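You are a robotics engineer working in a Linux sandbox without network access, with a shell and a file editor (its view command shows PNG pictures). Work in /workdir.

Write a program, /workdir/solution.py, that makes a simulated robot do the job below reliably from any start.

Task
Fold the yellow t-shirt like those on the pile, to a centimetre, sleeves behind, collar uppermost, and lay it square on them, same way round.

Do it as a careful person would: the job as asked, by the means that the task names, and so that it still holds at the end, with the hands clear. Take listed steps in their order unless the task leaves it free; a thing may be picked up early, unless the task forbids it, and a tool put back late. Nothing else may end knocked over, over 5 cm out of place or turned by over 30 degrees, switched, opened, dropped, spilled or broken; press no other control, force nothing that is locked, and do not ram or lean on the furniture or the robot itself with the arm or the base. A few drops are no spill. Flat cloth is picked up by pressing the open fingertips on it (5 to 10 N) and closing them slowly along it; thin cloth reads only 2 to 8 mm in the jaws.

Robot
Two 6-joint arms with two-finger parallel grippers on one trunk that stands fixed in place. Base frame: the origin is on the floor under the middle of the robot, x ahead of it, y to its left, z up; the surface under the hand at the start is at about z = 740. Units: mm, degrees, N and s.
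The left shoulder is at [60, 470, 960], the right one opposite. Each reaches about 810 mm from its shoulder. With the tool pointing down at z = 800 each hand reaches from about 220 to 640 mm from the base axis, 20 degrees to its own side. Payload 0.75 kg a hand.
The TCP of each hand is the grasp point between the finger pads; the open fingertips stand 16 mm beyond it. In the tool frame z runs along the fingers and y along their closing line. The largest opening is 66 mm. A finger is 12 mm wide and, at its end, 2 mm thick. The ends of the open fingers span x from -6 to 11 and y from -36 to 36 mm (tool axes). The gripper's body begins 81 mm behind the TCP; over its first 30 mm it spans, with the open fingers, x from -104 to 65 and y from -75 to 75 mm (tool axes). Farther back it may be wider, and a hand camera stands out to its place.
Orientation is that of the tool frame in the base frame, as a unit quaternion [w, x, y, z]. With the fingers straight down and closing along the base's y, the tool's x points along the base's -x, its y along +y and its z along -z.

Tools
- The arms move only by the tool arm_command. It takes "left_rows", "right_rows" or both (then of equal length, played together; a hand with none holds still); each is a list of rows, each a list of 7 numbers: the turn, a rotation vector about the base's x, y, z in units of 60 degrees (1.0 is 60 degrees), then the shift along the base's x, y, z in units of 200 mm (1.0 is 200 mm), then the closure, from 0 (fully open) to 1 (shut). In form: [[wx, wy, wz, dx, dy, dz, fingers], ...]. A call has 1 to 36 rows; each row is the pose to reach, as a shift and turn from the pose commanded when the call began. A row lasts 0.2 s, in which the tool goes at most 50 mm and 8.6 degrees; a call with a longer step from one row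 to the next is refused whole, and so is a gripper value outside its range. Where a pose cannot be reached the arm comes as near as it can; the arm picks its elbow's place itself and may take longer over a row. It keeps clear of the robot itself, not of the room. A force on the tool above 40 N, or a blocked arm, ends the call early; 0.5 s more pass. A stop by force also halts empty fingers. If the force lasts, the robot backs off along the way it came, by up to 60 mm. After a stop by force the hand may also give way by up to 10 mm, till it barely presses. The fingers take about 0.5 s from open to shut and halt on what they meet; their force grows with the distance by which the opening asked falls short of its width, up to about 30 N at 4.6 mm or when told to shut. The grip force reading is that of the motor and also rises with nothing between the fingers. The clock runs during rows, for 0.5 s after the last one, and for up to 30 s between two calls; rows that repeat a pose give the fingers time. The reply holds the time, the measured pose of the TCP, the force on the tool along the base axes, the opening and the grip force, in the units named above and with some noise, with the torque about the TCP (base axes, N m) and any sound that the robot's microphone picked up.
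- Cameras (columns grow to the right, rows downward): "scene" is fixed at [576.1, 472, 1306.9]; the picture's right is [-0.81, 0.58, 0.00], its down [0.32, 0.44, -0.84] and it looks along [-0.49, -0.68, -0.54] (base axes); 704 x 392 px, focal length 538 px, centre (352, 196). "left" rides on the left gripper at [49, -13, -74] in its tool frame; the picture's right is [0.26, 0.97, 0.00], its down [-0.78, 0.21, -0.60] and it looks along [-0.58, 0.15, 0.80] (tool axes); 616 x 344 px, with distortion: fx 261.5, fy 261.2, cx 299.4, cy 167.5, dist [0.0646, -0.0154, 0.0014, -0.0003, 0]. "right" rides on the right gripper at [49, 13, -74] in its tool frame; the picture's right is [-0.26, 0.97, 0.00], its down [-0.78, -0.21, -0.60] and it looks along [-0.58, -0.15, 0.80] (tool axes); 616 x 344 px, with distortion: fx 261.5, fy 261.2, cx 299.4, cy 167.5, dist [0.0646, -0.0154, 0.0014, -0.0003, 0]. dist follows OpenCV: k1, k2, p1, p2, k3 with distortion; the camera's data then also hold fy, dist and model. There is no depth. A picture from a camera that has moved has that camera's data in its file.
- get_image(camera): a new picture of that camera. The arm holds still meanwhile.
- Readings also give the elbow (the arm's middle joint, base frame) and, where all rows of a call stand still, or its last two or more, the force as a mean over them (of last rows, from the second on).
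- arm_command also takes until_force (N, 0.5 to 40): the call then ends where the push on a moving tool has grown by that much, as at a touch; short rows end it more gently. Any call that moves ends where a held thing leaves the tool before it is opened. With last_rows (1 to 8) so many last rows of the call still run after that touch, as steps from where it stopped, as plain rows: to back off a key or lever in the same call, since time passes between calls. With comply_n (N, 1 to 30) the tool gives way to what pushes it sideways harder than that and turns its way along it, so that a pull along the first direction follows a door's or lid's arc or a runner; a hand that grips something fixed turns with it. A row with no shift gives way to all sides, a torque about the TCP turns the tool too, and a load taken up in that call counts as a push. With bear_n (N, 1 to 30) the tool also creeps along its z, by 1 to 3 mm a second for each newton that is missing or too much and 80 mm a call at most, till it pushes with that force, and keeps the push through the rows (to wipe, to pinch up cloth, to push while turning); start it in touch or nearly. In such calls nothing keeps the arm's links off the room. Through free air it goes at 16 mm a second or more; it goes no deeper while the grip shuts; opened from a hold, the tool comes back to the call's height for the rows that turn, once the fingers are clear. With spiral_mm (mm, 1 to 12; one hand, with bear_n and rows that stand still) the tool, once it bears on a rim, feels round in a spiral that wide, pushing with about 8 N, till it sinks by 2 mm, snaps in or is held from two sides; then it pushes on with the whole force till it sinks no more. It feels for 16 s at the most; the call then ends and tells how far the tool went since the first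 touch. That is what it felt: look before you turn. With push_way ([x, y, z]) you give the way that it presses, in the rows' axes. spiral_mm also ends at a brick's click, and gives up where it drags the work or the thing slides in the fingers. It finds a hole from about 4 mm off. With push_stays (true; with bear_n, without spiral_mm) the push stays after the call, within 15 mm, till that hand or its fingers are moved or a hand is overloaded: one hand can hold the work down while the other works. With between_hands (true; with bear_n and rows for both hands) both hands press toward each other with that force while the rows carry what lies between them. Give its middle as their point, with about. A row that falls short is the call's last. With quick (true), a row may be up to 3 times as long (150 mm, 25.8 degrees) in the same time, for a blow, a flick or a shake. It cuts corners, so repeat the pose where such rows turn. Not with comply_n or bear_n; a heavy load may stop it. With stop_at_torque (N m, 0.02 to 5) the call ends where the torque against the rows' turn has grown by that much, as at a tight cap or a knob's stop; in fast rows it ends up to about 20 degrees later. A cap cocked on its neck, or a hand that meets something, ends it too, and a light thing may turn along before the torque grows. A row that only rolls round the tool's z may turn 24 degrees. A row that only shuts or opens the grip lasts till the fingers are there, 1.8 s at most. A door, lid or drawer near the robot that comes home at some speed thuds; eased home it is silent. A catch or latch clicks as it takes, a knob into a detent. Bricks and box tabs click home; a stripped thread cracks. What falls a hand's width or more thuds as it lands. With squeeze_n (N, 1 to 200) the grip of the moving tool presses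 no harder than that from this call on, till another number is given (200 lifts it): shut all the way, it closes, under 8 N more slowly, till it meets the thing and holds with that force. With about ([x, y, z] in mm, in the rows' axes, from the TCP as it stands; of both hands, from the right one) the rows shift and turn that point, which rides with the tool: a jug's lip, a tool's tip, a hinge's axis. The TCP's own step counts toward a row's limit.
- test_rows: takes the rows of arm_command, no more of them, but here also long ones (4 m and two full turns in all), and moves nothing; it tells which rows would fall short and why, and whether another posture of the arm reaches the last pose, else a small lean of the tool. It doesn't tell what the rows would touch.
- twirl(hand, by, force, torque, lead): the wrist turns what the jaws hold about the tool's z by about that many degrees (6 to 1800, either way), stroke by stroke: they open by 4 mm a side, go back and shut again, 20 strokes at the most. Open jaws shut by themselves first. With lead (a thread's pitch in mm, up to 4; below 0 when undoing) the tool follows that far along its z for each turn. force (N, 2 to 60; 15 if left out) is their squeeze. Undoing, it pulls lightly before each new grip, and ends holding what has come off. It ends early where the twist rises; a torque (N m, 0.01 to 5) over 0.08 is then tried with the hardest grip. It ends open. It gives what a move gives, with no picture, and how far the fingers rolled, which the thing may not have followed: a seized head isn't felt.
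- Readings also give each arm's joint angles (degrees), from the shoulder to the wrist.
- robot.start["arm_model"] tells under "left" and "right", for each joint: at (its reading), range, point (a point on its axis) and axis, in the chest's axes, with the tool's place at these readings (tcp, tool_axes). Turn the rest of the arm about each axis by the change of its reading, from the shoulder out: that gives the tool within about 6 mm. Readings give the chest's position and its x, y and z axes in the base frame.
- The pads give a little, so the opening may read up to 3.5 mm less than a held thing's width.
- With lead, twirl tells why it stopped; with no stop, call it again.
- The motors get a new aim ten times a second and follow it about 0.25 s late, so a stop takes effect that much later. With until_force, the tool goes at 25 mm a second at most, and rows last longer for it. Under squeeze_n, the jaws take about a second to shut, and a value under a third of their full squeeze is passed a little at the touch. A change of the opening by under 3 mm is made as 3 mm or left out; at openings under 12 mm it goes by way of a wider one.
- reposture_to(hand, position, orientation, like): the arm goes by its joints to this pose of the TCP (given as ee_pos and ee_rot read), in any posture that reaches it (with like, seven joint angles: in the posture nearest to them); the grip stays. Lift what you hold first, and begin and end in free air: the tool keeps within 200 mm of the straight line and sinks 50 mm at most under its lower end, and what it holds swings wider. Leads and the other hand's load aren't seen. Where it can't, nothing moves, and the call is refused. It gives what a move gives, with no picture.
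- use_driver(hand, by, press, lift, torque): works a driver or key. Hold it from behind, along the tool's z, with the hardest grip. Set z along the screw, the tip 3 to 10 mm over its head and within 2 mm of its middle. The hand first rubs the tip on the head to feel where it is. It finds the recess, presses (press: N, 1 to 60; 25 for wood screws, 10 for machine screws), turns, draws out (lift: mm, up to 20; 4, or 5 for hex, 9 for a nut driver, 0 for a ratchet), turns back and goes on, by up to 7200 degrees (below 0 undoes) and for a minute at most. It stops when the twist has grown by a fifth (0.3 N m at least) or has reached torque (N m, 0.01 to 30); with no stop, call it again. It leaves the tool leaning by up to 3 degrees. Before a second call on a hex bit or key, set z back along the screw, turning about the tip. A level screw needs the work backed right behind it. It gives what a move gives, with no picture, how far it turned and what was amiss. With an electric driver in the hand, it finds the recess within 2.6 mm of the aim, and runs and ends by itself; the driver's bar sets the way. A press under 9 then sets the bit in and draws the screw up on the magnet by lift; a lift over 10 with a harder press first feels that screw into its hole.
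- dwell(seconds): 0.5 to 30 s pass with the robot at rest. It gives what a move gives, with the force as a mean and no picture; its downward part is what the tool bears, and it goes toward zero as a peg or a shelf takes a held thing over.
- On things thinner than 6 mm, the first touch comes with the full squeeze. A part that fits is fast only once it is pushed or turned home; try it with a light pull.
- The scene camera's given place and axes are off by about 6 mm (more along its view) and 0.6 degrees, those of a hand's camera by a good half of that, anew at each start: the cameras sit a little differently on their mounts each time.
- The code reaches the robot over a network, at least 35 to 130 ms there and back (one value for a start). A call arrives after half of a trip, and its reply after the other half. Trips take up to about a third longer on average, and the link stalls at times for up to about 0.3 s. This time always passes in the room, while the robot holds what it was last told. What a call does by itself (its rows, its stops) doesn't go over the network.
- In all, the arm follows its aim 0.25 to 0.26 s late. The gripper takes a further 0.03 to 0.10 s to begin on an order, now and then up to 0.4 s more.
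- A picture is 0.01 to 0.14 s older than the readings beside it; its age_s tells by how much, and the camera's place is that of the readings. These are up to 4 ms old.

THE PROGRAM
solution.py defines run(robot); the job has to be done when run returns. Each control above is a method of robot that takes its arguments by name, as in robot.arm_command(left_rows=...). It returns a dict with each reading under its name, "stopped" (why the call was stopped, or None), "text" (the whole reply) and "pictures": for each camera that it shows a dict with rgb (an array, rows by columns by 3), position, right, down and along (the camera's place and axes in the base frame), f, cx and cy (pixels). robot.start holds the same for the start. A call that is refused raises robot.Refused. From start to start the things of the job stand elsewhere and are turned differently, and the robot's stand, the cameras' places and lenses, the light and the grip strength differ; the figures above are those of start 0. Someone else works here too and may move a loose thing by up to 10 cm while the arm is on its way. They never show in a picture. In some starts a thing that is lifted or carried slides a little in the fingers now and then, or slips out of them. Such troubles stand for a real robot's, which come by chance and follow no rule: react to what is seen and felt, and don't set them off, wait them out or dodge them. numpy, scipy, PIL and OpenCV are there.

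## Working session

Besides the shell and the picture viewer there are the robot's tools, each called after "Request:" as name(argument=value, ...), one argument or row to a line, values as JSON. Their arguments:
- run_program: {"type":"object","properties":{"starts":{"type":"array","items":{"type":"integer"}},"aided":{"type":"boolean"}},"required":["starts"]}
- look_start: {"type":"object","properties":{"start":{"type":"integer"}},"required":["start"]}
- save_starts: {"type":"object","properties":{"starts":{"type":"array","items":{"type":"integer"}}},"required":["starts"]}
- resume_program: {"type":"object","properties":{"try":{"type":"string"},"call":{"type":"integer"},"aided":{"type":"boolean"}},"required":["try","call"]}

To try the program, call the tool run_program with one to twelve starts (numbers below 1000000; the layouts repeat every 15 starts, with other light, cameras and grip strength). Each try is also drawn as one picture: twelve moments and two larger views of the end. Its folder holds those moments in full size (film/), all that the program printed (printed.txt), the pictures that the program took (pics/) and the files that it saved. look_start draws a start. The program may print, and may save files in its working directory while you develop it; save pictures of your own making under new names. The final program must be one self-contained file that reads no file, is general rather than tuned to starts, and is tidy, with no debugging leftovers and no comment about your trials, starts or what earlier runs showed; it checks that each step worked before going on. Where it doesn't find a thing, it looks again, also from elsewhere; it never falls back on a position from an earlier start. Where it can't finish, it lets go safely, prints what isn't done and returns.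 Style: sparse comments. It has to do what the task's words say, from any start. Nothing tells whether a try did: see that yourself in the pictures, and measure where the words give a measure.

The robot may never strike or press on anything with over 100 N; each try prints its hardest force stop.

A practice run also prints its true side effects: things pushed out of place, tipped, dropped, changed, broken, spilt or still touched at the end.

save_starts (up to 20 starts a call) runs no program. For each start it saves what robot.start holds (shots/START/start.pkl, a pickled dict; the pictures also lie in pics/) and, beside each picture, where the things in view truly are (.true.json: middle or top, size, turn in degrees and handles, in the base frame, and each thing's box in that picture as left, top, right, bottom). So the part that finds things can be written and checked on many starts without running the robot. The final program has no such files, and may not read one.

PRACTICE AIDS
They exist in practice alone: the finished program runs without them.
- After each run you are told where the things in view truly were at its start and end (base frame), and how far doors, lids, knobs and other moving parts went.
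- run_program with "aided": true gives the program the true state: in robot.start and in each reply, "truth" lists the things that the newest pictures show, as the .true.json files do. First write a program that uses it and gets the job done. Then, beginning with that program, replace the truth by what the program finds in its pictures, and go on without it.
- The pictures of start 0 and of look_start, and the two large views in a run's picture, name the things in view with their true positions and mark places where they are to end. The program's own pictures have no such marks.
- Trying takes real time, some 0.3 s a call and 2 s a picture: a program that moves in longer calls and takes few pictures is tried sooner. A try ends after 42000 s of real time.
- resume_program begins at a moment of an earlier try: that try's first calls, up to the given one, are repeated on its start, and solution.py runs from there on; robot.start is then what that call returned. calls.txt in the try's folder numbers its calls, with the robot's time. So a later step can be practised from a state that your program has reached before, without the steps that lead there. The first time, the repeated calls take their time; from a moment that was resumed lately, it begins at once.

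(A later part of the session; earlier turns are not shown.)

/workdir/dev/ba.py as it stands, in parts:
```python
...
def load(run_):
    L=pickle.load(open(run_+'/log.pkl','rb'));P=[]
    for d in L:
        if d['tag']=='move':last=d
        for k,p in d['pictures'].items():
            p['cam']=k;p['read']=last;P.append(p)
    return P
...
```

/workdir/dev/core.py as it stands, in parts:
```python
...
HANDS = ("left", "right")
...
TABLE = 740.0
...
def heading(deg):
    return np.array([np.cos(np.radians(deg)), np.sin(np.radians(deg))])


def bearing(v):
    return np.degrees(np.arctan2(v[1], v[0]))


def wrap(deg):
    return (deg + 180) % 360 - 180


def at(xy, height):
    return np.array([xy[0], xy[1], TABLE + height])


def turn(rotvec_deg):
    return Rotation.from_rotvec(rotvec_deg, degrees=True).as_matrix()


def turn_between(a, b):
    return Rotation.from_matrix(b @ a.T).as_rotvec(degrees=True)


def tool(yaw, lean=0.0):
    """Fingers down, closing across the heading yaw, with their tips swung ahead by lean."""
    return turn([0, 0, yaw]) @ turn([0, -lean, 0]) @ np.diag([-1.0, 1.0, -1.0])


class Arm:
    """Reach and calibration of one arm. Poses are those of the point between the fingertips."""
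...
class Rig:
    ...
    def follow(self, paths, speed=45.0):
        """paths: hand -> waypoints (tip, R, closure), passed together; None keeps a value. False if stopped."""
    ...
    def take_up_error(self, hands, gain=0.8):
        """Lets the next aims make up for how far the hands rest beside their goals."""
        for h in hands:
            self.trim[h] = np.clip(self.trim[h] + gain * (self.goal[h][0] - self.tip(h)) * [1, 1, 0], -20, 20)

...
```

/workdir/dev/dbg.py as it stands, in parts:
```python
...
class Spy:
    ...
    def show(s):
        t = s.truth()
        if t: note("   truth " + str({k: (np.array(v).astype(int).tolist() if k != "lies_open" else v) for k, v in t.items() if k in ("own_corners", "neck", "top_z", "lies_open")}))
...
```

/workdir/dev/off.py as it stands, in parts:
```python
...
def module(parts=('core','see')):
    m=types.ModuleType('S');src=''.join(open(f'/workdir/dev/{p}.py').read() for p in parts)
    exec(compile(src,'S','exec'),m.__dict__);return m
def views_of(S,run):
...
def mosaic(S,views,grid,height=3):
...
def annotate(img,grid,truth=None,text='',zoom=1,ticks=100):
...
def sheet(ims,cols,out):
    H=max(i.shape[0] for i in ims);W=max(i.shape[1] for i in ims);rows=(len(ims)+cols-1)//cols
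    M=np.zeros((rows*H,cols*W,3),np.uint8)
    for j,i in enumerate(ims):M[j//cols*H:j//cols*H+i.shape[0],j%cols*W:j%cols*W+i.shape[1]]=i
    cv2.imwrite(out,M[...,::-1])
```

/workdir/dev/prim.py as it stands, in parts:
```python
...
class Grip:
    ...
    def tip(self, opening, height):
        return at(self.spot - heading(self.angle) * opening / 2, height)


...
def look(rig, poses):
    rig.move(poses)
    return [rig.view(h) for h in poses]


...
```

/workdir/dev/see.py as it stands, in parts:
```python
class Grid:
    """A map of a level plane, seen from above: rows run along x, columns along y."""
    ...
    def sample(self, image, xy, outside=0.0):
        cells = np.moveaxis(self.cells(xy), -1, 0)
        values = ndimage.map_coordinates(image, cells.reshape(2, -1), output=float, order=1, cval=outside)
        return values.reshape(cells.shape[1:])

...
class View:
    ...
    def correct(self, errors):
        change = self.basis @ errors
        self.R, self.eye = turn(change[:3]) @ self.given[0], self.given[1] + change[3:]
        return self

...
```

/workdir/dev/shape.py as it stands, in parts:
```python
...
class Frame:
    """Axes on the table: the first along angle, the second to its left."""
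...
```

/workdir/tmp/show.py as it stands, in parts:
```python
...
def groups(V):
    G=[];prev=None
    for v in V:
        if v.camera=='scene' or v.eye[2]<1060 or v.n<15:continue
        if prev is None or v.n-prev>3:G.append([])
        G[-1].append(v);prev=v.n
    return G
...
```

View /workdir/start0/pics/000_scene.png

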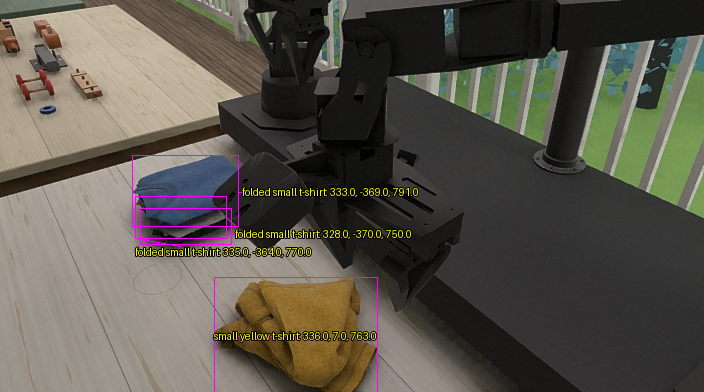

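```bash
cd /workdir; cat dev/off.py tmp/show.py tmp/dry.py dev/mock.py dev/mont.py tmp/pin.py mk.sh; ls runs/009_start26 runs/009_start26/film; cat shots/0/pics/*scene*.true.json 2>/dev/null | head -c 3000; ls shots
```

```text
# offline helpers
import sys,pickle,types,time,os
import numpy as np
def module(parts=('core','see')):
    m=types.ModuleType('S');src=''.join(open(f'/workdir/dev/{p}.py').read() for p in parts)
    exec(compile(src,'S','exec'),m.__dict__);return m
def views_of(S,run):
    L=pickle.load(open(f'/workdir/runs/{run}/log.pkl','rb'));V=[]
    arms={h:S.Arm(h,L[0]) for h in S.HANDS}
    for n,d in enumerate(L):
        if 'left_ee_pos' in d:last=d
        for k,p in d['pictures'].items():
            if k=='scene':v=S.View(k,p)
            else:
                R=S.Rotation.from_quat(np.roll(last[k+'_ee_rot'],-1)).as_matrix()
                v=S.View(k,p,arms[k],(np.array(last[k+'_ee_pos'])+16*R[:,2],R))
            v.n=n;v.truth=d.get('truth');v.last=last;V.append(v)
    return L,V,arms
def shirt(truth):
    for t in truth or []:
        if 'yellow' in t['name']:return t
import cv2
def mosaic(S,views,grid,height=3):
    P=grid.points(height);acc=0;W=0
    for v in views:
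        rgb=v.rgb.astype(np.float32);b=cv2.GaussianBlur(rgb,(0,0),1)
        ref=np.percentile(b.mean(-1),85)
        dark=(b.max(-1)<0.5*ref)&(b.max(-1)-b.min(-1)<0.12*ref)
        ok=cv2.erode(np.float32(~dark),np.ones((7,7)),borderValue=0)
        ok=cv2.GaussianBlur(ok,(0,0),2)*ok
        d=np.linalg.norm(P-v.eye,axis=-1)
        w=v.warp(ok,P)*v.steepness(P)**8*(v.focal[0]/d)**4
        acc=acc+v.warp(rgb*190/ref,P)*w[...,None];W=W+w
    return np.clip(acc/(W[...,None]+1e-12),0,255).astype(np.uint8)
def annotate(img,grid,truth=None,text='',zoom=1,ticks=100):
    im=cv2.resize(np.ascontiguousarray(img[::-1,::-1]),None,fx=zoom,fy=zoom,interpolation=cv2.INTER_CUBIC)
    px=lambda p:tuple(int(round(a)) for a in ((np.array(grid.shape)-0.5-grid.cells(p[:2]))*zoom)[::-1])
    for x in range(-1000,1000,ticks):
        cv2.putText(im,str(x),(0,px([x,0])[1]+4),0,0.33,(255,255,255));cv2.putText(im,str(x),(px([0,x])[0]-10,im.shape[0]-3),0,0.33,(255,255,255))
        for y in range(-1000,1000,ticks):cv2.drawMarker(im,px([x,y]),(0,0,0),cv2.MARKER_CROSS,5)
    t=shirt(truth)
    if t and 'own_corners' in t:
        for p in t['own_corners']:cv2.circle(im,px(p),3,(255,0,0),1)
        if 'neck' in t:cv2.circle(im,px(t['neck']),3,(0,0,255),1)
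    cv2.putText(im,text,(30,14),0,0.5,(255,0,0))
    return im,px
def sheet(ims,cols,out):
    H=max(i.shape[0] for i in ims);W=max(i.shape[1] for i in ims);rows=(len(ims)+cols-1)//cols
    M=np.zeros((rows*H,cols*W,3),np.uint8)
    for j,i in enumerate(ims):M[j//cols*H:j//cols*H+i.shape[0],j%cols*W:j%cols*W+i.shape[1]]=i
    cv2.imwrite(out,M[...,::-1])
import sys;sys.path.insert(0,'/workdir/dev')
from off import *
S=module(('core','see','shape'))
def groups(V):
    G=[];prev=None
    for v in V:
        if v.camera=='scene' or v.eye[2]<1060 or v.n<15:continue
        if prev is None or v.n-prev>3:G.append([])
        G[-1].append(v);prev=v.n
    return G
if __name__=='__main__':
    ims=[];cols=int(sys.argv[1]);res=float(sys.argv[2]);g=S.Grid((180,-260),(660,340),res)
    for spec in sys.argv[3:]:
        run,*sel=spec.split(':')
        L,V,arms=views_of(S,run);e=pickle.load(open(f'/workdir/runs/{run}/cal.pkl','rb'))
        for v in V:v.correct(e)
        G=groups(V)
        for i in (map(int,sel[0].split(',')) if sel else range(len(G))):
            W=G[i];ims.append(annotate(mosaic(S,W,g,8),g,W[-1].truth,f'{run} n={W[0].n}')[0])
    sheet(ims,cols,'/workdir/tmp/a.png')
import sys,os,pickle,numpy as np;sys.path[:0]=['/workdir','/workdir/dev']
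P={0:(333,-369,-3),1:(544,-160,12),2:(425,-164,2),3:(420,-316,-16),4:(380,-417,6),5:(326,-330,13),6:(506,-248,28),7:(444,-279,27),8:(436,-234,-9),9:(341,-170,-16),10:(504,-377,2),11:(472,-287,31),12:(366,-243,3),13:(457,-324,-31),14:(353,-411,0)}
pickle.dump(P,open('/workdir/tmp/piles.pkl','wb'))
import solution as S
from mock import Mock
os.chdir('/workdir/tmp')
S.calibrate=lambda v,e:(e,0)
def mk(half,F):
    g=S.Grid((130,-560),(830,620),2.0);half=np.array(half,float);m=g.draw(F(np.vstack([half,half[::-1]*[1,-1]])));return S.Shape(g,m,np.zeros_like(m))
for k in map(int,sys.argv[1:]):
    print('==',k)
    S.which=lambda:k;lay=k%15;W=S.Frame(S.WORK[lay][:2],S.WORK[lay][2])
    flat=[(12,0),(0,47),(40,115),(95,222),(165,187),(162,144),(385,144),(385,0)]
    seq=[mk([(0,0),(0,210),(30,220),(70,144),(255,144),(255,0)],S.Frame((275,S.Y1[lay]),0)),mk(flat,W),mk(flat,W),mk([(12,0),(0,47),(25,90),(385,90),(385,0)],W),mk([(12,0),(0,47),(25,90),(199,90),(199,0)],W)]
    if k in(22,27):del seq[1]
    it=iter(seq);S.find_shirt=lambda *a:next(it)
    m=Mock(lay,S);S.run(m);print(m.st['t'])
# Kinematic stand-in for dry runs: checks row limits and reach, no physics.
import pickle, numpy as np, sys, os, json
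from scipy.spatial.transform import Rotation
class Mock:
    class Refused(Exception): pass
    def __init__(s,k,mod,truth=None):
        s.start=pickle.load(open(f'/workdir/shots/{k}/start.pkl','rb'))
        T={}
        for c in('scene','left','right'):
            for t in json.load(open(f'/workdir/shots/{k}/pics/000_{c}.true.json'))['things']:T[t['name']+str(t['centre'])]=t
        s.start['truth']=list(T.values());s.st=dict(s.start);s.mod=mod;s.tr=truth
        s.arms={h:mod.Arm(h,s.start) for h in('left','right')}
    def arm_command(s,**kw):
        st=dict(s.st);text='';n=0
        for h in('left','right'):
            rows=kw.get(h+'_rows')
            if not rows:continue
            assert len(rows)<=36;n=len(rows)
            p0=np.array(st[h+'_ee_pos']);R0=Rotation.from_quat(np.roll(st[h+'_ee_rot'],-1));pp,RR=p0,R0
            for i,r in enumerate(rows):
                p=p0+np.array(r[3:6])*200;R=Rotation.from_rotvec(np.array(r[:3])*60,degrees=True)*R0
                assert np.linalg.norm(p-pp)<=50.01,(h,i,np.linalg.norm(p-pp));assert np.degrees((R*RR.inv()).magnitude())<=8.61
                M=R.as_matrix();room=s.arms[h].room(p+16*M[:,2],M)
                if room<0:print('   ROOM',h,i,np.round(p),round(room))
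                pp,RR=p,R
            st[h+'_ee_pos']=p.tolist();st[h+'_ee_rot']=np.roll(R.as_quat(),1).tolist();st[h+'_opening']=max(2,66*(1-r[6]))
        st['t']+=n*0.2+0.5;st['text']=text;st['pictures']={};st['stopped']=None
        if s.tr:st['truth']=s.tr(st)
        s.st=st;return st
    def get_image(s,camera):
        return dict(pictures={camera:s.start['pictures'][camera]},text='',stopped=None,truth=s.st['truth'])
import sys,glob
from PIL import Image, ImageDraw
def mont(files,out,cols=2,scale=1.0):
    ims=[Image.open(f).convert('RGB') for f in files]
    W=int(max(i.size[0] for i in ims)*scale);H=int(max(i.size[1] for i in ims)*scale)
    rows=(len(ims)+cols-1)//cols
    M=Image.new('RGB',(W*cols,H*rows))
    for j,(im,f) in enumerate(zip(ims,files)):
        im=im.resize((int(im.size[0]*scale),int(im.size[1]*scale)),Image.LANCZOS)
        ImageDraw.Draw(im).text((2,2),f.split('/')[-1],fill=(255,0,0))
        M.paste(im,((j%cols)*W,(j//cols)*H))
    M.save(out)
if __name__=='__main__':
    mont(sys.argv[4:],sys.argv[1],int(sys.argv[2]),float(sys.argv[3]))
import sys,pickle,numpy as np
from scipy.spatial.transform import Rotation
for run in sys.argv[1:]:
    L=[d for d in pickle.load(open(f'/workdir/runs/{run}/log.pkl','rb')) if d['tag']=='arm_command'];line=run[4:]+':'
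    for a,b,c in zip(L,L[1:],L[2:]):
        o=''
        for h in('left','right'):
            r=b['args'].get(h+'_rows')
            if r and r[-1][6]==1 and a[h+'_opening']>15:
                R=Rotation.from_quat(np.roll(a[h+'_ee_rot'],-1)).as_matrix()
                o+=' %s z%d F%d o%.1f>%.1f'%(h[0],a[h+'_ee_pos'][2]+16*R[2,2]-740,a[h+'_contact_force'][2],b[h+'_opening'],c[h+'_opening'])
        if o:line+=' |'+o+('!' if b['stopped'] else '')
    print(line)
cd /workdir/dev; cat core.py see.py shape.py prim.py dbg.py $1.py > ../solution.py
runs/009_start26:
cal.pkl
calls.txt
film
film.png
log.pkl
notes.txt
pics
printed.txt
solution.py

runs/009_start26/film:
00_0s.png
01_10s.png
02_43s.png
03_54s.png
04_79s.png
05_92s.png
06_113s.png
07_128s.png
08_145s.png
09_155s.png
10_171s.png
11_172s.png
{"time_s": 0.0, "things": [{"name": "small yellow t-shirt", "centre": [336.0, 7.0, 763.0], "corners": [[432.0, -36.0, 742.0], [337.0, 128.0, 745.0], [217.0, -31.0, 754.0], [354.0, -105.0, 763.0]], "top_z": 800.0, "own_corners": [[245.0, 19.0, 742.0], [291.0, -60.0, 755.0], [357.0, -94.0, 751.0], [338.0, 115.0, 741.0]], "lies_open": 0.24, "neck": [425.0, -61.0, 754.0], "box": [214, 277, 377, 392]}, {"name": "folded small t-shirt", "centre": [333.0, -369.0, 791.0], "size": [180.0, 199.0, 20.0], "yaw": -93.0, "tilt": 0, "foot_top_z": [781.0, 801.0], "box": [132, 155, 238, 226]}, {"name": "folded small t-shirt", "centre": [335.0, -364.0, 770.0], "size": [180.0, 199.0, 20.0], "yaw": -92.0, "tilt": 0, "foot_top_z": [758.0, 783.0], "box": [135, 196, 226, 238]}, {"name": "folded small t-shirt", "centre": [328.0, -370.0, 750.0], "size": [180.0, 199.0, 20.0], "yaw": -94.0, "tilt": 0, "foot_top_z": [737.0, 762.0], "box": [140, 208, 231, 244]}]}0
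1
10
11
12
13
14
2
3
4
5
6
7
8
9
```

```bash
cd /workdir; python3 tmp/show.py 3 1.3 009_start26; cp tmp/a.png tmp/b.png; cat runs/009_start26/notes.txt | grep -v '^\[' | cut -c1-260
```

```text
{'U': (2, 3), 'H': 1, 'd': 0, 'tg': 40, 'tu': 120, 'tp': 15}
cal 861 [ 1.1  0.3 -0.5 -2.8  1.9 -1.1 -0.2 -0.1 -0.1  7.2  0.9 -4.   0.2  0.2
  0.1 -0.5  0.7  3.4 -0.1 -0.5  0.1  0.8 -1.5  1.8  0.1 -0.2 -0.3 -1.2
  0.6 -3.5]
   truth {'top_z': 768, 'own_corners': [[539, 240, 742], [554, -53, 743], [305, -142, 746], [303, 273, 741]], 'lies_open': 0.68, 'neck': [405, 63, 746]}
flopped [545.31246584  91.53774822] 3.300012157154956 0.8152717857643658
   truth {'top_z': 776, 'own_corners': [[617, 118, 753], [595, -51, 751], [347, -158, 741], [343, 168, 746]], 'lies_open': 0.88, 'neck': [238, 9, 742]}
flat [227.21432215  12.72867129] -1.733775769997488 4.084428354250627
   truth {'top_z': 772, 'own_corners': [[609, 134, 751], [586, -62, 751], [298, -166, 748], [342, 195, 748]], 'lies_open': 0.91, 'neck': [232, 6, 742]}
flat [220.42488909  10.77564457] -1.1279221344749801 2.7134352363973875
left [178.  182.5 188.5 194.  194.5 193.  193.  193.  193.  191.  191.  189.5] (115, np.float64(171.0), 0, np.float64(171.0))
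right [186.5 188.  190.5 192.  192.  190.  188.5 189.5 189.5 189.5 189.5 189. ] (115, np.float64(168.0), 0, np.float64(168.0))
   truth {'top_z': 782, 'own_corners': [[610, 87, 751], [585, -59, 751], [333, -10, 777], [332, -18, 746]], 'lies_open': 0.59, 'neck': [231, 7, 742]}
strip [array([ 75.5,  82.5,  87.5,  89. , 100. , 105.5]), array([85.5, 88. , 91. , 92. , 96.5, 89. ])]
   truth {'top_z': 785, 'own_corners': [[242, 65, 767], [249, -61, 769], [333, -11, 768], [343, -16, 745]], 'lies_open': 0.3, 'neck': [241, 12, 742]}
packet [188. 191. 192.] [array([97.5, 94.5, 89.5]), array([105.5, 112. ,  98.5])]
   truth {'top_z': 856, 'own_corners': [[533, -170, 795], [600, -310, 787], [471, -303, 806], [475, -315, 822]], 'lies_open': 0.31, 'neck': [547, -260, 809]}
```

View /workdir/tmp/b.png

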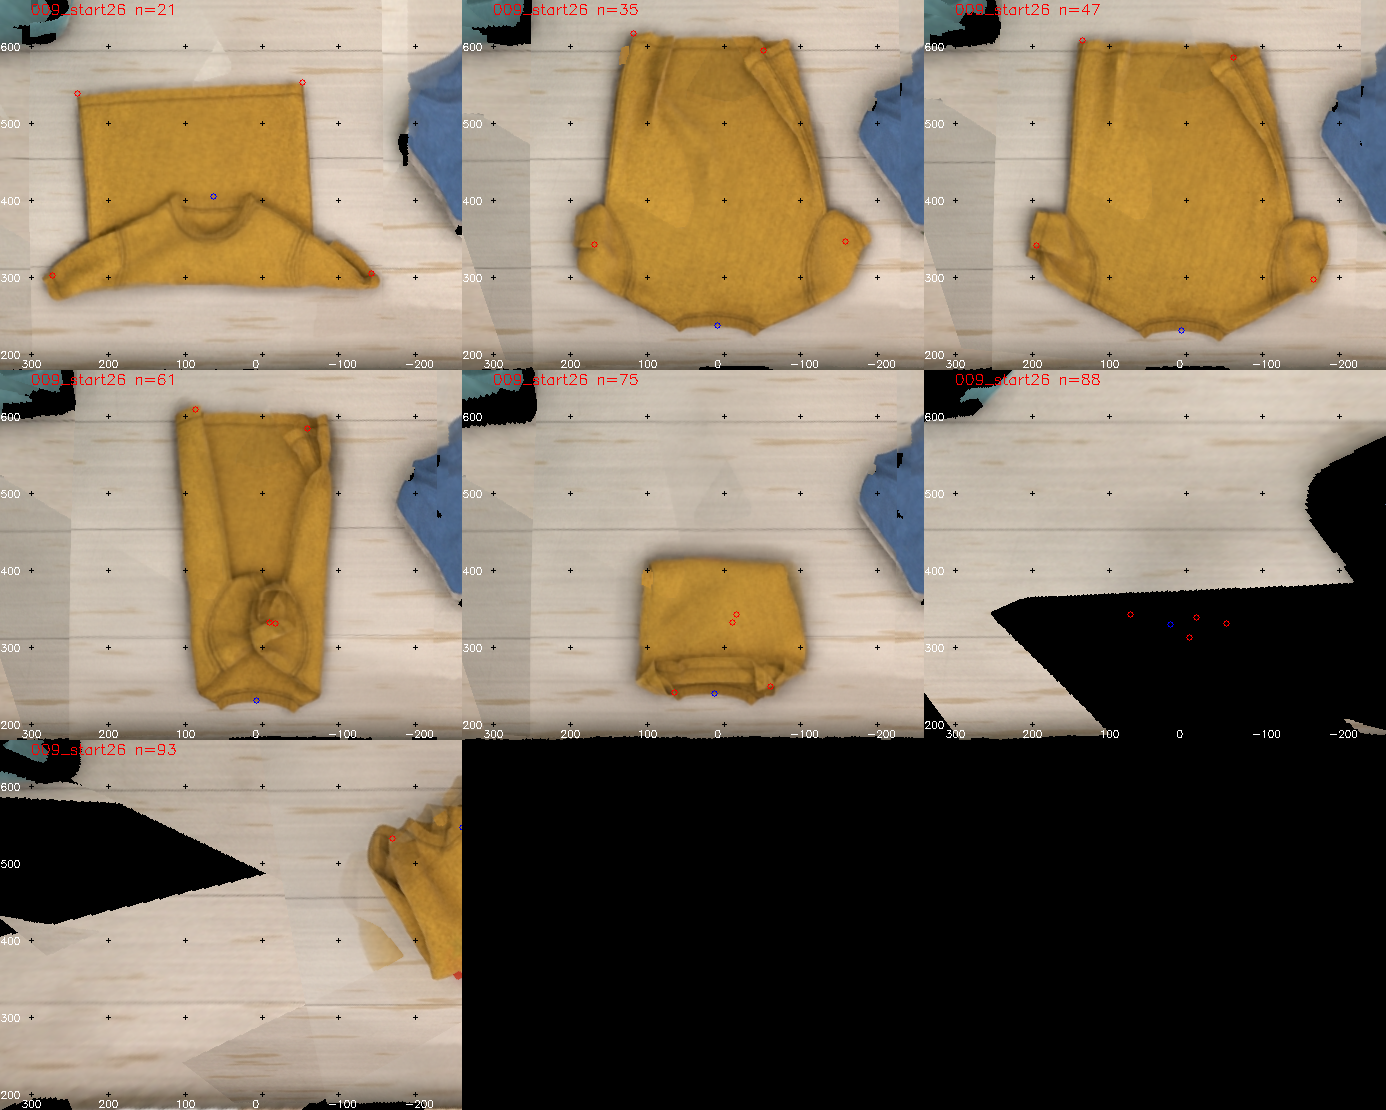

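View /workdir/runs/009_start26/film.png

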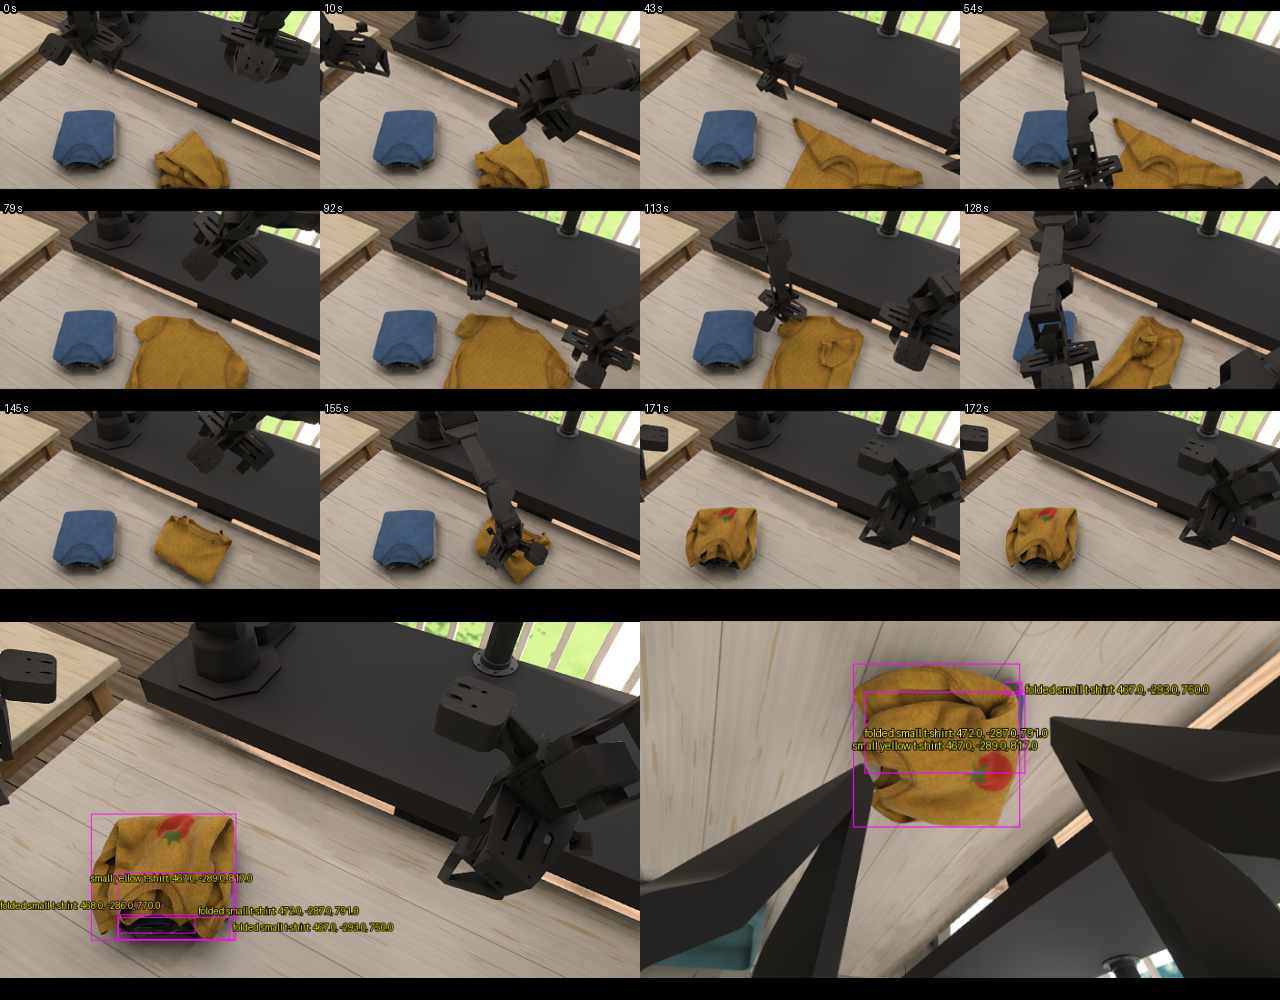

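```bash
cd /workdir; grep -h "^{'U'" runs/009_start{15,18,19,20,22,23,25,28,29}/notes.txt; python3 - <<'E'
import sys;sys.path[:0]=['/workdir/dev','/workdir/tmp']
from off import *
import show
S=show.S
ims=[];g=S.Grid((190,-230),(650,290),1.6)
for k in (15,18,19,20,22,23,25,28,29):
    run=f'009_start{k}';L,V,arms=views_of(S,run);e=pickle.load(open(f'runs/{run}/cal.pkl','rb'))
    for v in V:v.correct(e)
    G=[W for W in show.groups(V) if len(W)==4]
    for W in (G[1],G[-2]) if len(G)>3 else G[-2:]:ims.append(annotate(mosaic(S,W,g,8),g,W[-1].truth,f'{k} n={W[0].n}')[0])
sheet(ims,6,'tmp/a.png')
E
```

```text
{'U': (1, 3), 'H': 0, 'd': 5, 'tg': 25, 'tu': 115, 'tp': 25}
{'U': (2, 4), 'H': 0, 'd': 8, 'tg': 35, 'tu': 130, 'tp': 25}
{'U': (3, 1), 'H': 0, 'd': 8, 'tg': 25, 'tu': 130, 'tp': 0}
{'U': (4, 2), 'H': 0, 'd': 5, 'tg': 35, 'tu': 115, 'tp': 0}
{'U': None, 'H': 1, 'd': 0, 'tg': 30, 'tu': 120, 'tp': 25}
{'U': 270, 'H': 0, 'd': 0, 'tg': 30, 'tu': 120, 'tp': 25}
{'U': (1, 2), 'H': 1, 'd': 0, 'tg': 30, 'tu': 120, 'tp': 35}
{'U': (3, 4), 'H': 1, 'd': 0, 'tg': 30, 'tu': 105, 'tp': 25}
{'U': 215, 'H': 0, 'd': 0, 'tg': 30, 'tu': 120, 'tp': 25}
```

View /workdir/tmp/a.png

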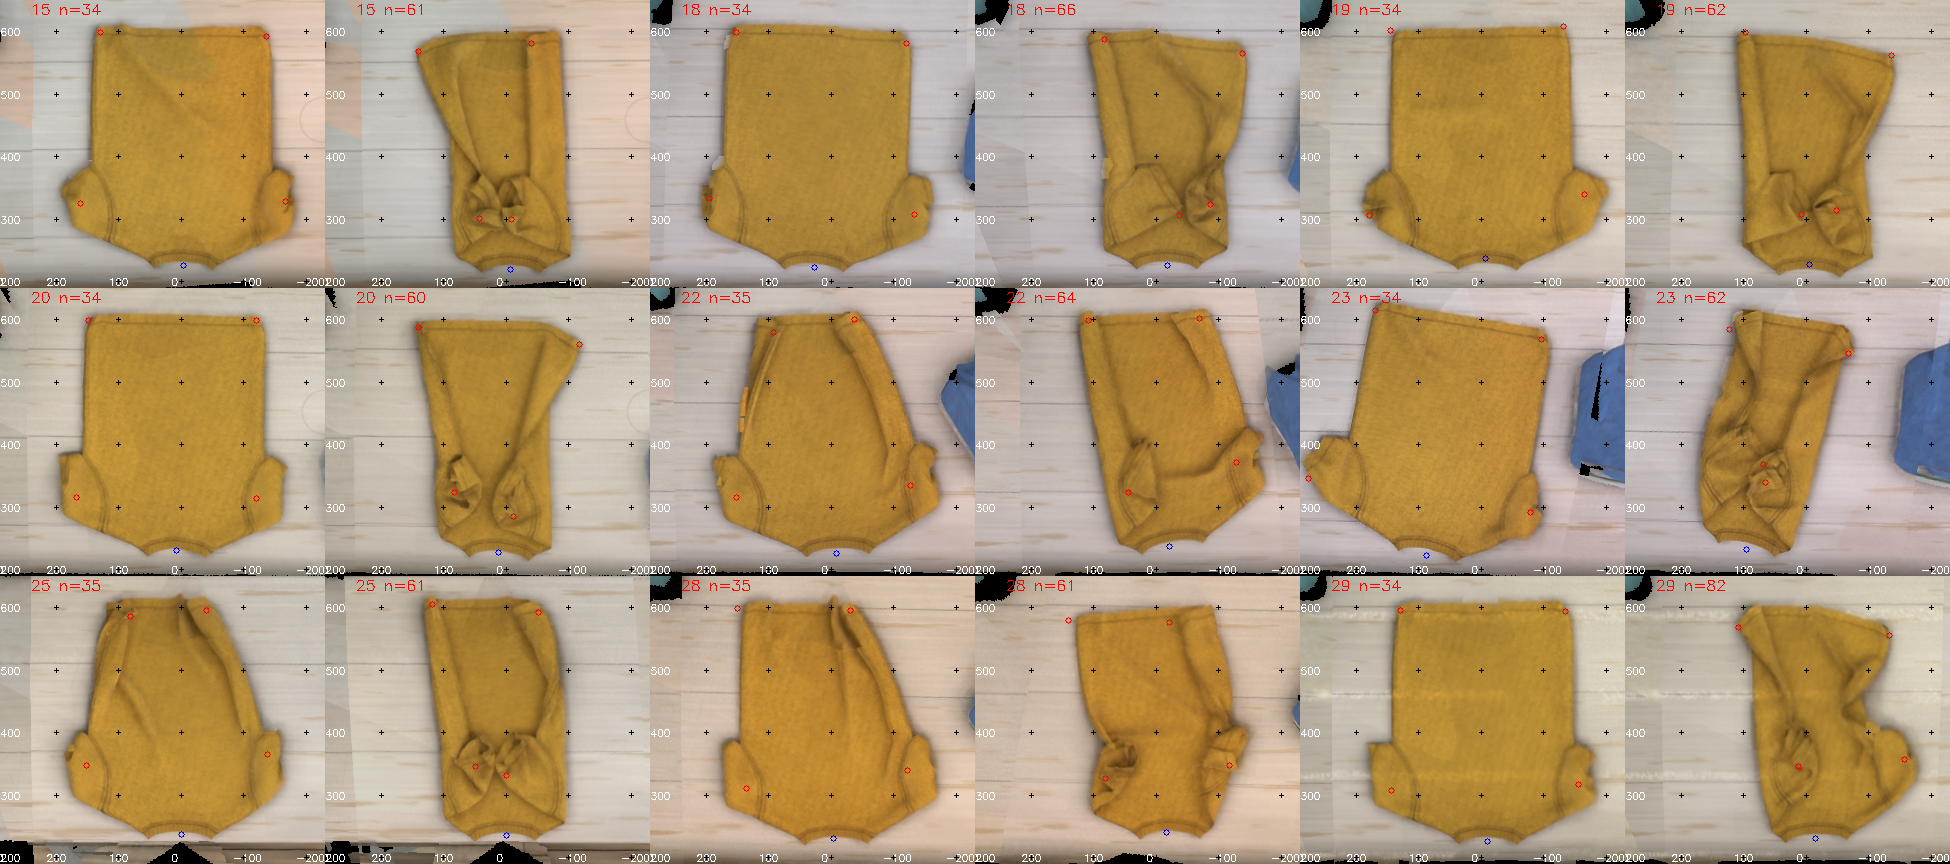

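```bash
cd /workdir; cat dev/e5.py | head -24; sed -n 68,84p runs/009_start26/calls.txt | cut -c1-150; python3 - <<'E'
import pickle,numpy as np,glob
s=pickle.load(open('shots/0/start.pkl','rb'));m=s['arm_model']['right']
print(np.round(m['point']),np.round(m['tcp']),m['range'])
# did anything get moved by someone else in earlier runs?
for f in sorted(glob.glob('runs/00[69]*/log.pkl')):
    L=pickle.load(open(f,'rb'));seen={}
    out=''
    for d in L[:16]:
        for t in d.get('truth') or []:
            if 'centre' not in t:continue
            key=t['name']+(str(round(t['centre'][2]/20)) if 'folded' in t['name'] else '')
            p=np.array(t['centre'][:2])
            if key in seen and np.linalg.norm(p-seen[key])>12:out+=' %s n=%d t=%.0f %s'%(key,d['n'],d.get('t',0),p-seen[key])
            seen[key]=p
    print(f[5:-8],out[:200])
print(list(seen))
E
```

```text
FLAT = np.vstack([trace([(12, 0), (10, 25), (0, 47), (40, 115)]), trace([(180, 143), (370, 144)]), trace([(384, 120), (384, 0)])])

def go(rig, spy, k):
    V = {0: dict(hem=0, sl=0, grab=20, brush=1, u=105), 1: dict(hem=0, sl=0, grab=26, brush=0, u=105), 4: dict(hem=90, sl=90, grab=20, brush=0, u=105),
         5: dict(hem=45, sl=0, grab=22, brush=1, u=90), 14: dict(hem=0, sl=0, grab=20, brush=1, u=185)}[k]
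    print(V)
    rig.adopt(pickle.load(open("/workdir/tmp/cal6.pkl", "rb"))[k][0])
    views = [rig.view(h) for h in HANDS] + survey(rig, 90, False)
    shirt = find_shirt(views)
    F, gaps = shirt.fit(FLAT, Frame(shirt.middle - [190, 0], 0))
    pickle.dump((F.origin, F.angle), open("frame.pkl", "wb"))
    plan = {}
    for h in HANDS:
        s = SIDE[h]
        e = shirt.extent(F, [(V["u"], 0)], [0, s])[0]
        if V["sl"] == 0: plan[h, "sleeve"] = (V["u"], e - V["grab"] - 4, -90 * s)
        else: plan[h, "sleeve"] = (V["u"] + 15, e - 12, 0)
        e = shirt.extent(F, [(350, 0)], [0, s])[0]; l = 200 + shirt.extent(F, [(200, 110 * s)], [1, 0])[0]
        plan[h, "hem"] = {0: (l - 20, e - V["grab"], -90 * s), 45: (l - 18, e - 18, -135 * s), 90: (l - V["grab"], e - 10, 180)}[V["hem"]]
    for parts in (("sleeve", "hem"), ("hem", "sleeve")):
        grips, arcs, ends = {}, {}, {}
        for h, part in zip(HANDS, parts):
            s = SIDE[h]; u, w, way = plan[h, part]
68 130.7 s arm_command
69 132.2 s arm_command
70 134.3 s arm_command
71 136.9 s arm_command
72 137.1 s get_image
73 139.2 s arm_command
74 141.5 s arm_command
75 141.7 s get_image
76 142.0 s get_image
77 145.3 s arm_command
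78 145.5 s get_image
79 145.7 s get_image
80 149.1 s arm_command
81 150.1 s arm_command
82 151.2 s arm_command
83 152.7 s arm_command
84 154.9 s arm_command
[[  60. -470.  -48.]
 [  60. -470.    0.]
 [  60. -470.    0.]
 [ 114. -376.  286.]
 [ 214. -204.  304.]
 [ 264. -118.  313.]
 [ 263. -119.  208.]] [ 263. -121.  114.] [[-175.0, 175.0], [-104.0, 70.0], [0.0, 0.0], [2.0, 178.0], [-175.0, 175.0], [-105.0, 126.0], [-175.0, 175.0]]
006_start0 
006_start1 
006_start10 
006_start11 
006_start14 
006_start3 
006_start4 
006_start5 
009_start15 
009_start18 
009_start19 
009_start20 
009_start22 
009_start23 
009_start24 
009_start25 
009_start26 
009_start27 
009_start28 
009_start29 
['small yellow t-shirt', 'folded small t-shirt40', 'folded small t-shirt38', 'shallow washing basket']
```

```bash
cd /workdir; cat > dev/push.py <<'E'


HALF = np.array([99.5, 90.0])
GYRATION = 90.0


def spin(deg):
    return np.exp(1j * np.radians(deg))


def pairs(z):
    return np.stack([np.real(z), np.imag(z)], -1)


@functools.cache
def strokes():
    """Straight strokes of a fingertip against the pile, in the pile's axes, with the shift and turn they give."""
    side, offset, slant, length = np.array(list(itertools.product(
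        range(0, 360, 90), range(-66, 67, 22), range(-40, 41, 10), (14, 28, 45, 70, 100, 135))), float).T
    touch = spin(side) * (1j * offset - np.where(side % 180, HALF[1], HALF[0]))
    stroke = spin(side + slant) * length
    shift, angle, sticks = 0j, 0.0, True
    for _ in range(8):
        lever = touch * spin(angle)
        twist = np.imag(lever.conj() * stroke / 8) / (GYRATION ** 2 + abs(lever) ** 2)
        step = stroke / 8 - 1j * twist * lever
        sticks &= abs(np.angle(step / spin(side + angle), deg=True)) < 26
        shift, angle = shift + step, angle + np.degrees(twist)
    return [a[sticks] for a in (touch, stroke, side + angle / 2, shift, angle)]


def push_tilt(arm, tip, facing):
    """The tilt along the pushed side that brings tip into reach; nan where none will do."""
    wrist = (tip - complex(*arm.shoulder[:2])) / spin(facing) - arm.length * np.sin(np.radians(PUSH_LEAN))
    lack = np.maximum(abs(wrist.imag) - np.sqrt(np.maximum(575 ** 2 - wrist.real ** 2, 0)), 0) / arm.length
    possible = (lack < 0.5) & (abs(wrist.real) < 575) & (abs(wrist) > 200) & (abs(np.angle(wrist, deg=True)) < 150)
    return np.where(possible, np.degrees(np.arcsin(np.minimum(lack, 1))) * np.sign(wrist.imag), np.nan)


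PUSH_LEAN = 14.0


def plan_push(arms, pile, miss, clearance):
    """The first of a few strokes that bring miss(place, angle) to zero: hand, start, end, facing."""
    touch, stroke, facing, shift, angle = strokes()
    rim = np.array([a * HALF[0] + 1j * b * HALF[1] for a in (-1, -0.5, 0, 0.5, 1) for b in (-1, -0.5, 0, 0.5, 1)
                    if 1 in (abs(a), abs(b))])
    place, turned, cost, first = np.array([complex(*pile.origin)]), np.array([pile.angle]), np.zeros(1), None
    least = min(8, clearance(pairs(place + rim * spin(turned))).min() - 2)
    best = (miss(place, turned)[0] * 12, None)
    for depth in range(4):
        place, turned, cost = place[:, None], turned[:, None], cost[:, None]
        start, way, face = place + touch * spin(turned), stroke * spin(turned), turned + facing
        back = start - 25 * spin(face)
        tilts = np.array([np.maximum(*(abs(push_tilt(arms[h], p, face)) for p in (back, start + way))) for h in HANDS])
        tilts = np.where(np.isnan(tilts), 1e4, tilts)
        cost = cost + 60 + 0.2 * abs(stroke) + 0.6 * abs(angle) + tilts.min(0)
        cost[(clearance(pairs(back)) < 22) | (clearance(pairs(start + way)) < 22) | (back.real < 275)] = 1e4
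        before = place, turned
        place, turned = place + shift * spin(turned), turned + angle
        score = cost + 1.5 * miss(place, turned)
        i, j = np.unravel_index(np.argsort(score, None)[:4000], score.shape)
        free = cost[i, j] < 1e4
        for u in (0.5, 1):
            outline = (before[0][i, 0] + u * shift[j] * spin(before[1][i, 0]))[:, None]
            free &= clearance(pairs(outline + rim * spin(before[1][i, 0] + u * angle[j])[:, None])).min(1) > least
        i, j = i[free], j[free]
        if not len(i):
            break
        if first is None:
            first = np.array([(HANDS[tilts[:, 0, k].argmin()], start[0, k], start[0, k] + way[0, k], face[0, k])
                              for k in j], object)
        else:
            first = first[i]
        place, turned, cost = place[i, j], turned[i, j], cost[i, j]
        total = cost + 12 * miss(place, turned)
        if total.min() < best[0]:
            best = total.min(), first[total.argmin()]
        keep = np.sort(np.unique(np.round([place.real / 16, place.imag / 16, turned / 6]), axis=1, return_index=True)[1])[:80]
        place, turned, cost, first = place[keep], turned[keep], cost[keep], first[keep]
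    return best[1]


def push(rig, hand, start, end, facing):
    """Strokes the lowest shirt of the pile with the shut fingers."""
    arm, normal = rig.arms[hand], heading(facing)
    tilt = max((float(push_tilt(arm, p, facing)) for p in (start - 25 * spin(facing), end)), key=abs)
    R = turn(np.append(normal, 0) * tilt) @ tool(facing, PUSH_LEAN)
    start, end = pairs(start) - 8 * normal, pairs(end) - 8 * normal
    travel(rig, {hand: (at(start - 20 * normal, 130), R, 1)})
    rig.follow({hand: [(at(start - 18 * normal, 30),)]})
    rig.take_up_error([hand])
    rig.trim[hand][2] = np.clip(30 + TABLE - rig.tip(hand)[2], -10, 15)
    rig.follow({hand: [(at(start - 16 * normal, 11),), (at(start, 10),), (at(end, 10),), (None,)]}, 14)
    rig.follow({hand: [(at(end - 22 * normal, 14),), (at(end - 30 * normal, 140),)]})
    rig.trim[hand] = np.zeros(3)
E
cat >> dev/prim.py <<'E'


def travel(rig, goals, speed=45.0):
    """Goes through free air, rolling each wrist the way round that its limits allow."""
    def roll(arm, tip, R):
        return wrap(bearing(R[:, 1]) - 90 - bearing(tip - arm.shoulder))

    paths = {}
    for h, (tip, R, *closure) in goals.items():
        arm, (tip0, R0) = rig.arms[h], rig.goal[h]
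        middle = (tip + tip0) / 2
        middle[2] = max(tip[2], tip0[2])
        Q = turn(turn_between(R0, R) / 2) @ R0
        if abs(roll(arm, tip, R) - roll(arm, tip0, R0)) > 130:
            Q = tool(bearing(middle - arm.shoulder) + (roll(arm, tip, R) + roll(arm, tip0, R0)) / 2)
        paths[h] = [(middle, Q, *closure), (tip, R)]
    return rig.follow(paths, speed)
E
sed -i 's/    rig.move(poses)/    travel(rig, poses)/' dev/prim.py
sed -i 's/prim.py dbg.py/prim.py push.py dbg.py/' mk.sh
cat > tmp/t7.py <<'E'
import sys;sys.path.insert(0,'/workdir/dev')
from off import *
S=module(('core','see','shape','prim','push'))
st=pickle.load(open('/workdir/shots/0/start.pkl','rb'));arms={h:S.Arm(h,st) for h in S.HANDS}
print(arms['left'].length,len(S.strokes()[0]))
P=pickle.load(open('/workdir/tmp/piles.pkl','rb'))
B={0:(565,305),1:(625,430),2:(560,440),3:(550,290),4:(610,250),5:(555,320),6:(645,440),7:(570,270),8:(550,320),9:(575,385),10:(575,190),11:(610,250),12:(550,310),13:(585,270),14:(600,255)}
g=S.Grid((100,-700),(900,700),4.0)
def clr(*boxes):
    m=(g.xy[...,0]<190)|(g.xy[...,1]<-530)
    for a,b,c,d in boxes:m|=(g.xy[...,0]>a)&(g.xy[...,0]<b)&(g.xy[...,1]>c)&(g.xy[...,1]<d)
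    f=S.ndimage.distance_transform_edt(~m)*4-S.ndimage.distance_transform_edt(m)*4
    return lambda xy:g.sample(f,xy)
def sim(pile,s,c):
    h,a,b,f=s;p=complex(*pile.origin);t=pile.angle;r=(a-p)/S.spin(t)
    for _ in range(20):
        l=r*S.spin(t);w=(b-a)/20;tw=(l.conjugate()*w).imag/(c*c+abs(l)**2);p+=w-1j*tw*l;t+=np.degrees(tw)
    return S.Frame((p.real,p.imag),t)
for k in range(15):
    home=pile=S.Frame(P[k][:2],P[k][2]);bk=(B[k][0],900,B[k][1],700);line='%d %s'%(k,P[k])
    aside=lambda p,t:np.maximum(p.imag+90*abs(np.cos(np.radians(t)))+100*abs(np.sin(np.radians(t)))+238,0)
    load=lambda p,t:np.maximum(abs(p+(80+70j)*S.spin(t)-(60+470j))-710,0)+np.maximum(abs(p+(80-70j)*S.spin(t)-(60-470j))-710,0)+2*np.maximum(abs(t-10)-25,0)
    back=lambda p,t:np.maximum(np.hypot(abs(p-complex(*home.origin)),2*(t-home.angle))-14,0)
    for name,miss,c in (('aside',aside,clr(bk,(330,580,P[k][1]+130,400))),('load',load,clr(bk,(230,435,-95,95))),('back',back,clr(bk))):
        line+='\n    '+name
        for n in range(8):
            if miss(complex(*pile.origin),pile.angle)<6:break
            t=time.time();s=S.plan_push(arms,pile,miss,c)
            if s is None:line+=' NONE';break
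            tl=max((float(S.push_tilt(arms[s[0]],p,s[3])) for p in(s[1]-25*S.spin(s[3]),s[2])),key=abs)
            R=S.turn(np.append(S.heading(s[3]),0)*tl)@S.tool(s[3],14)
            room=min(arms[s[0]].room(S.at(S.pairs(p),10),R) for p in(s[1]-28*S.spin(s[3]),s[2]))
            pile=sim(pile,s,110);line+=' %s%d/%d[%d]>(%d,%d,%d)'%(s[0][0],abs(s[2]-s[1]),tl,room,*pile.origin,pile.angle)
        line+=' miss %.0f'%miss(complex(*pile.origin),pile.angle)
    print(line)
print(time.time()-t)
E
python3 tmp/t7.py
```

```text
215.72648797793445 968
0 (333, -369, -3)
    aside miss 0
    load r135/0[54]>(323,-239,7) miss 1
    back r135/0[45]>(324,-369,-3) miss 0
1 (544, -160, 12)
    aside r134/19[17]>(598,-282,15) r100/0[33]>(660,-360,18) miss 0
    load r135/-24[15]>(618,-232,18) r135/-27[12]>(539,-131,31) miss 5
    back r45/20[17]>(558,-171,28) r44/0[45]>(537,-148,18) miss 4
2 (425, -164, 2)
    aside r100/0[67]>(518,-198,0) r135/23[14]>(518,-333,0) miss 0
    load r135/0[64]>(476,-212,12) r44/0[46]>(463,-181,21) r28/0[10]>(481,-163,24) miss 0
    back r100/0[81]>(438,-91,7) l70/25[16]>(433,-160,6) miss 0
3 (420, -316, -16)
    aside r44/0[55]>(399,-355,-16) miss 0
    load r100/0[74]>(386,-268,-2) r69/0[70]>(368,-203,2) miss 2
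    back r70/0[46]>(399,-265,5) r70/0[61]>(418,-317,-8) miss 1
4 (380, -417, 6)
    aside miss 0
    load NONE miss 189
    back miss 0
5 (326, -330, 13)
    aside r28/0[72]>(332,-357,13) miss 0
    load r135/0[49]>(330,-222,9) miss 0
    back r99/0[62]>(326,-322,7) miss 0
6 (506, -248, 28)
    aside r135/0[60]>(569,-367,28) miss 0
    load r134/-4[22]>(506,-248,28) r69/0[39]>(467,-191,32) miss 0
    back r69/0[58]>(505,-250,32) miss 0
7 (444, -279, 27)
    aside r100/0[90]>(489,-368,27) miss 0
    load r70/0[67]>(457,-305,27) r99/0[83]>(412,-216,27) miss 0
    back r70/0[76]>(444,-279,27) miss 0
8 (436, -234, -9)
    aside r135/1[22]>(378,-354,-3) miss 0
    load r135/0[68]>(344,-231,8) miss 3
    back r69/0[47]>(379,-288,3) r70/0[52]>(403,-223,0) r44/0[57]>(441,-239,-4) miss 0
9 (341, -170, -16)
    aside l44/2[24]>(341,-207,-8) r135/0[39]>(311,-336,0) miss 0
    load r134/0[34]>(312,-201,0) miss 0
    back r70/0[24]>(321,-133,-5) l45/4[23]>(330,-173,-11) miss 0
10 (504, -377, 2)
    aside miss 0
    load r135/0[69]>(445,-256,6) r70/0[79]>(413,-202,16) miss 3
    back r100/0[64]>(467,-285,12) r99/0[64]>(497,-379,7) miss 0
11 (472, -287, 31)
    aside r99/0[89]>(523,-372,31) miss 0
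    load r135/0[41]>(453,-256,31) r45/0[77]>(434,-216,33) miss 0
    back r69/0[78]>(473,-275,33) miss 0
12 (366, -243, 3)
    aside r135/0[53]>(426,-362,7) miss 0
    load r135/0[82]>(355,-248,12) r28/0[66]>(349,-221,12) miss 0
    back r27/0[64]>(362,-243,9) miss 0
13 (457, -324, -31)
    aside r70/0[66]>(508,-371,-31) miss 0
    load r135/0[21]>(430,-261,-35) r134/0[37]>(345,-191,-11) r13/0[52]>(331,-191,-11) miss 0
    back r45/0[51]>(342,-168,0) l28/0[30]>(352,-192,3) r135/0[37]>(397,-318,-1) r100/0[35]>(469,-319,-22) r14/0[29]>(458,-317,-25) miss 0
14 (353, -411, 0)
    aside miss 0
    load NONE miss 183
    back miss 0
0.01988387107849121
```

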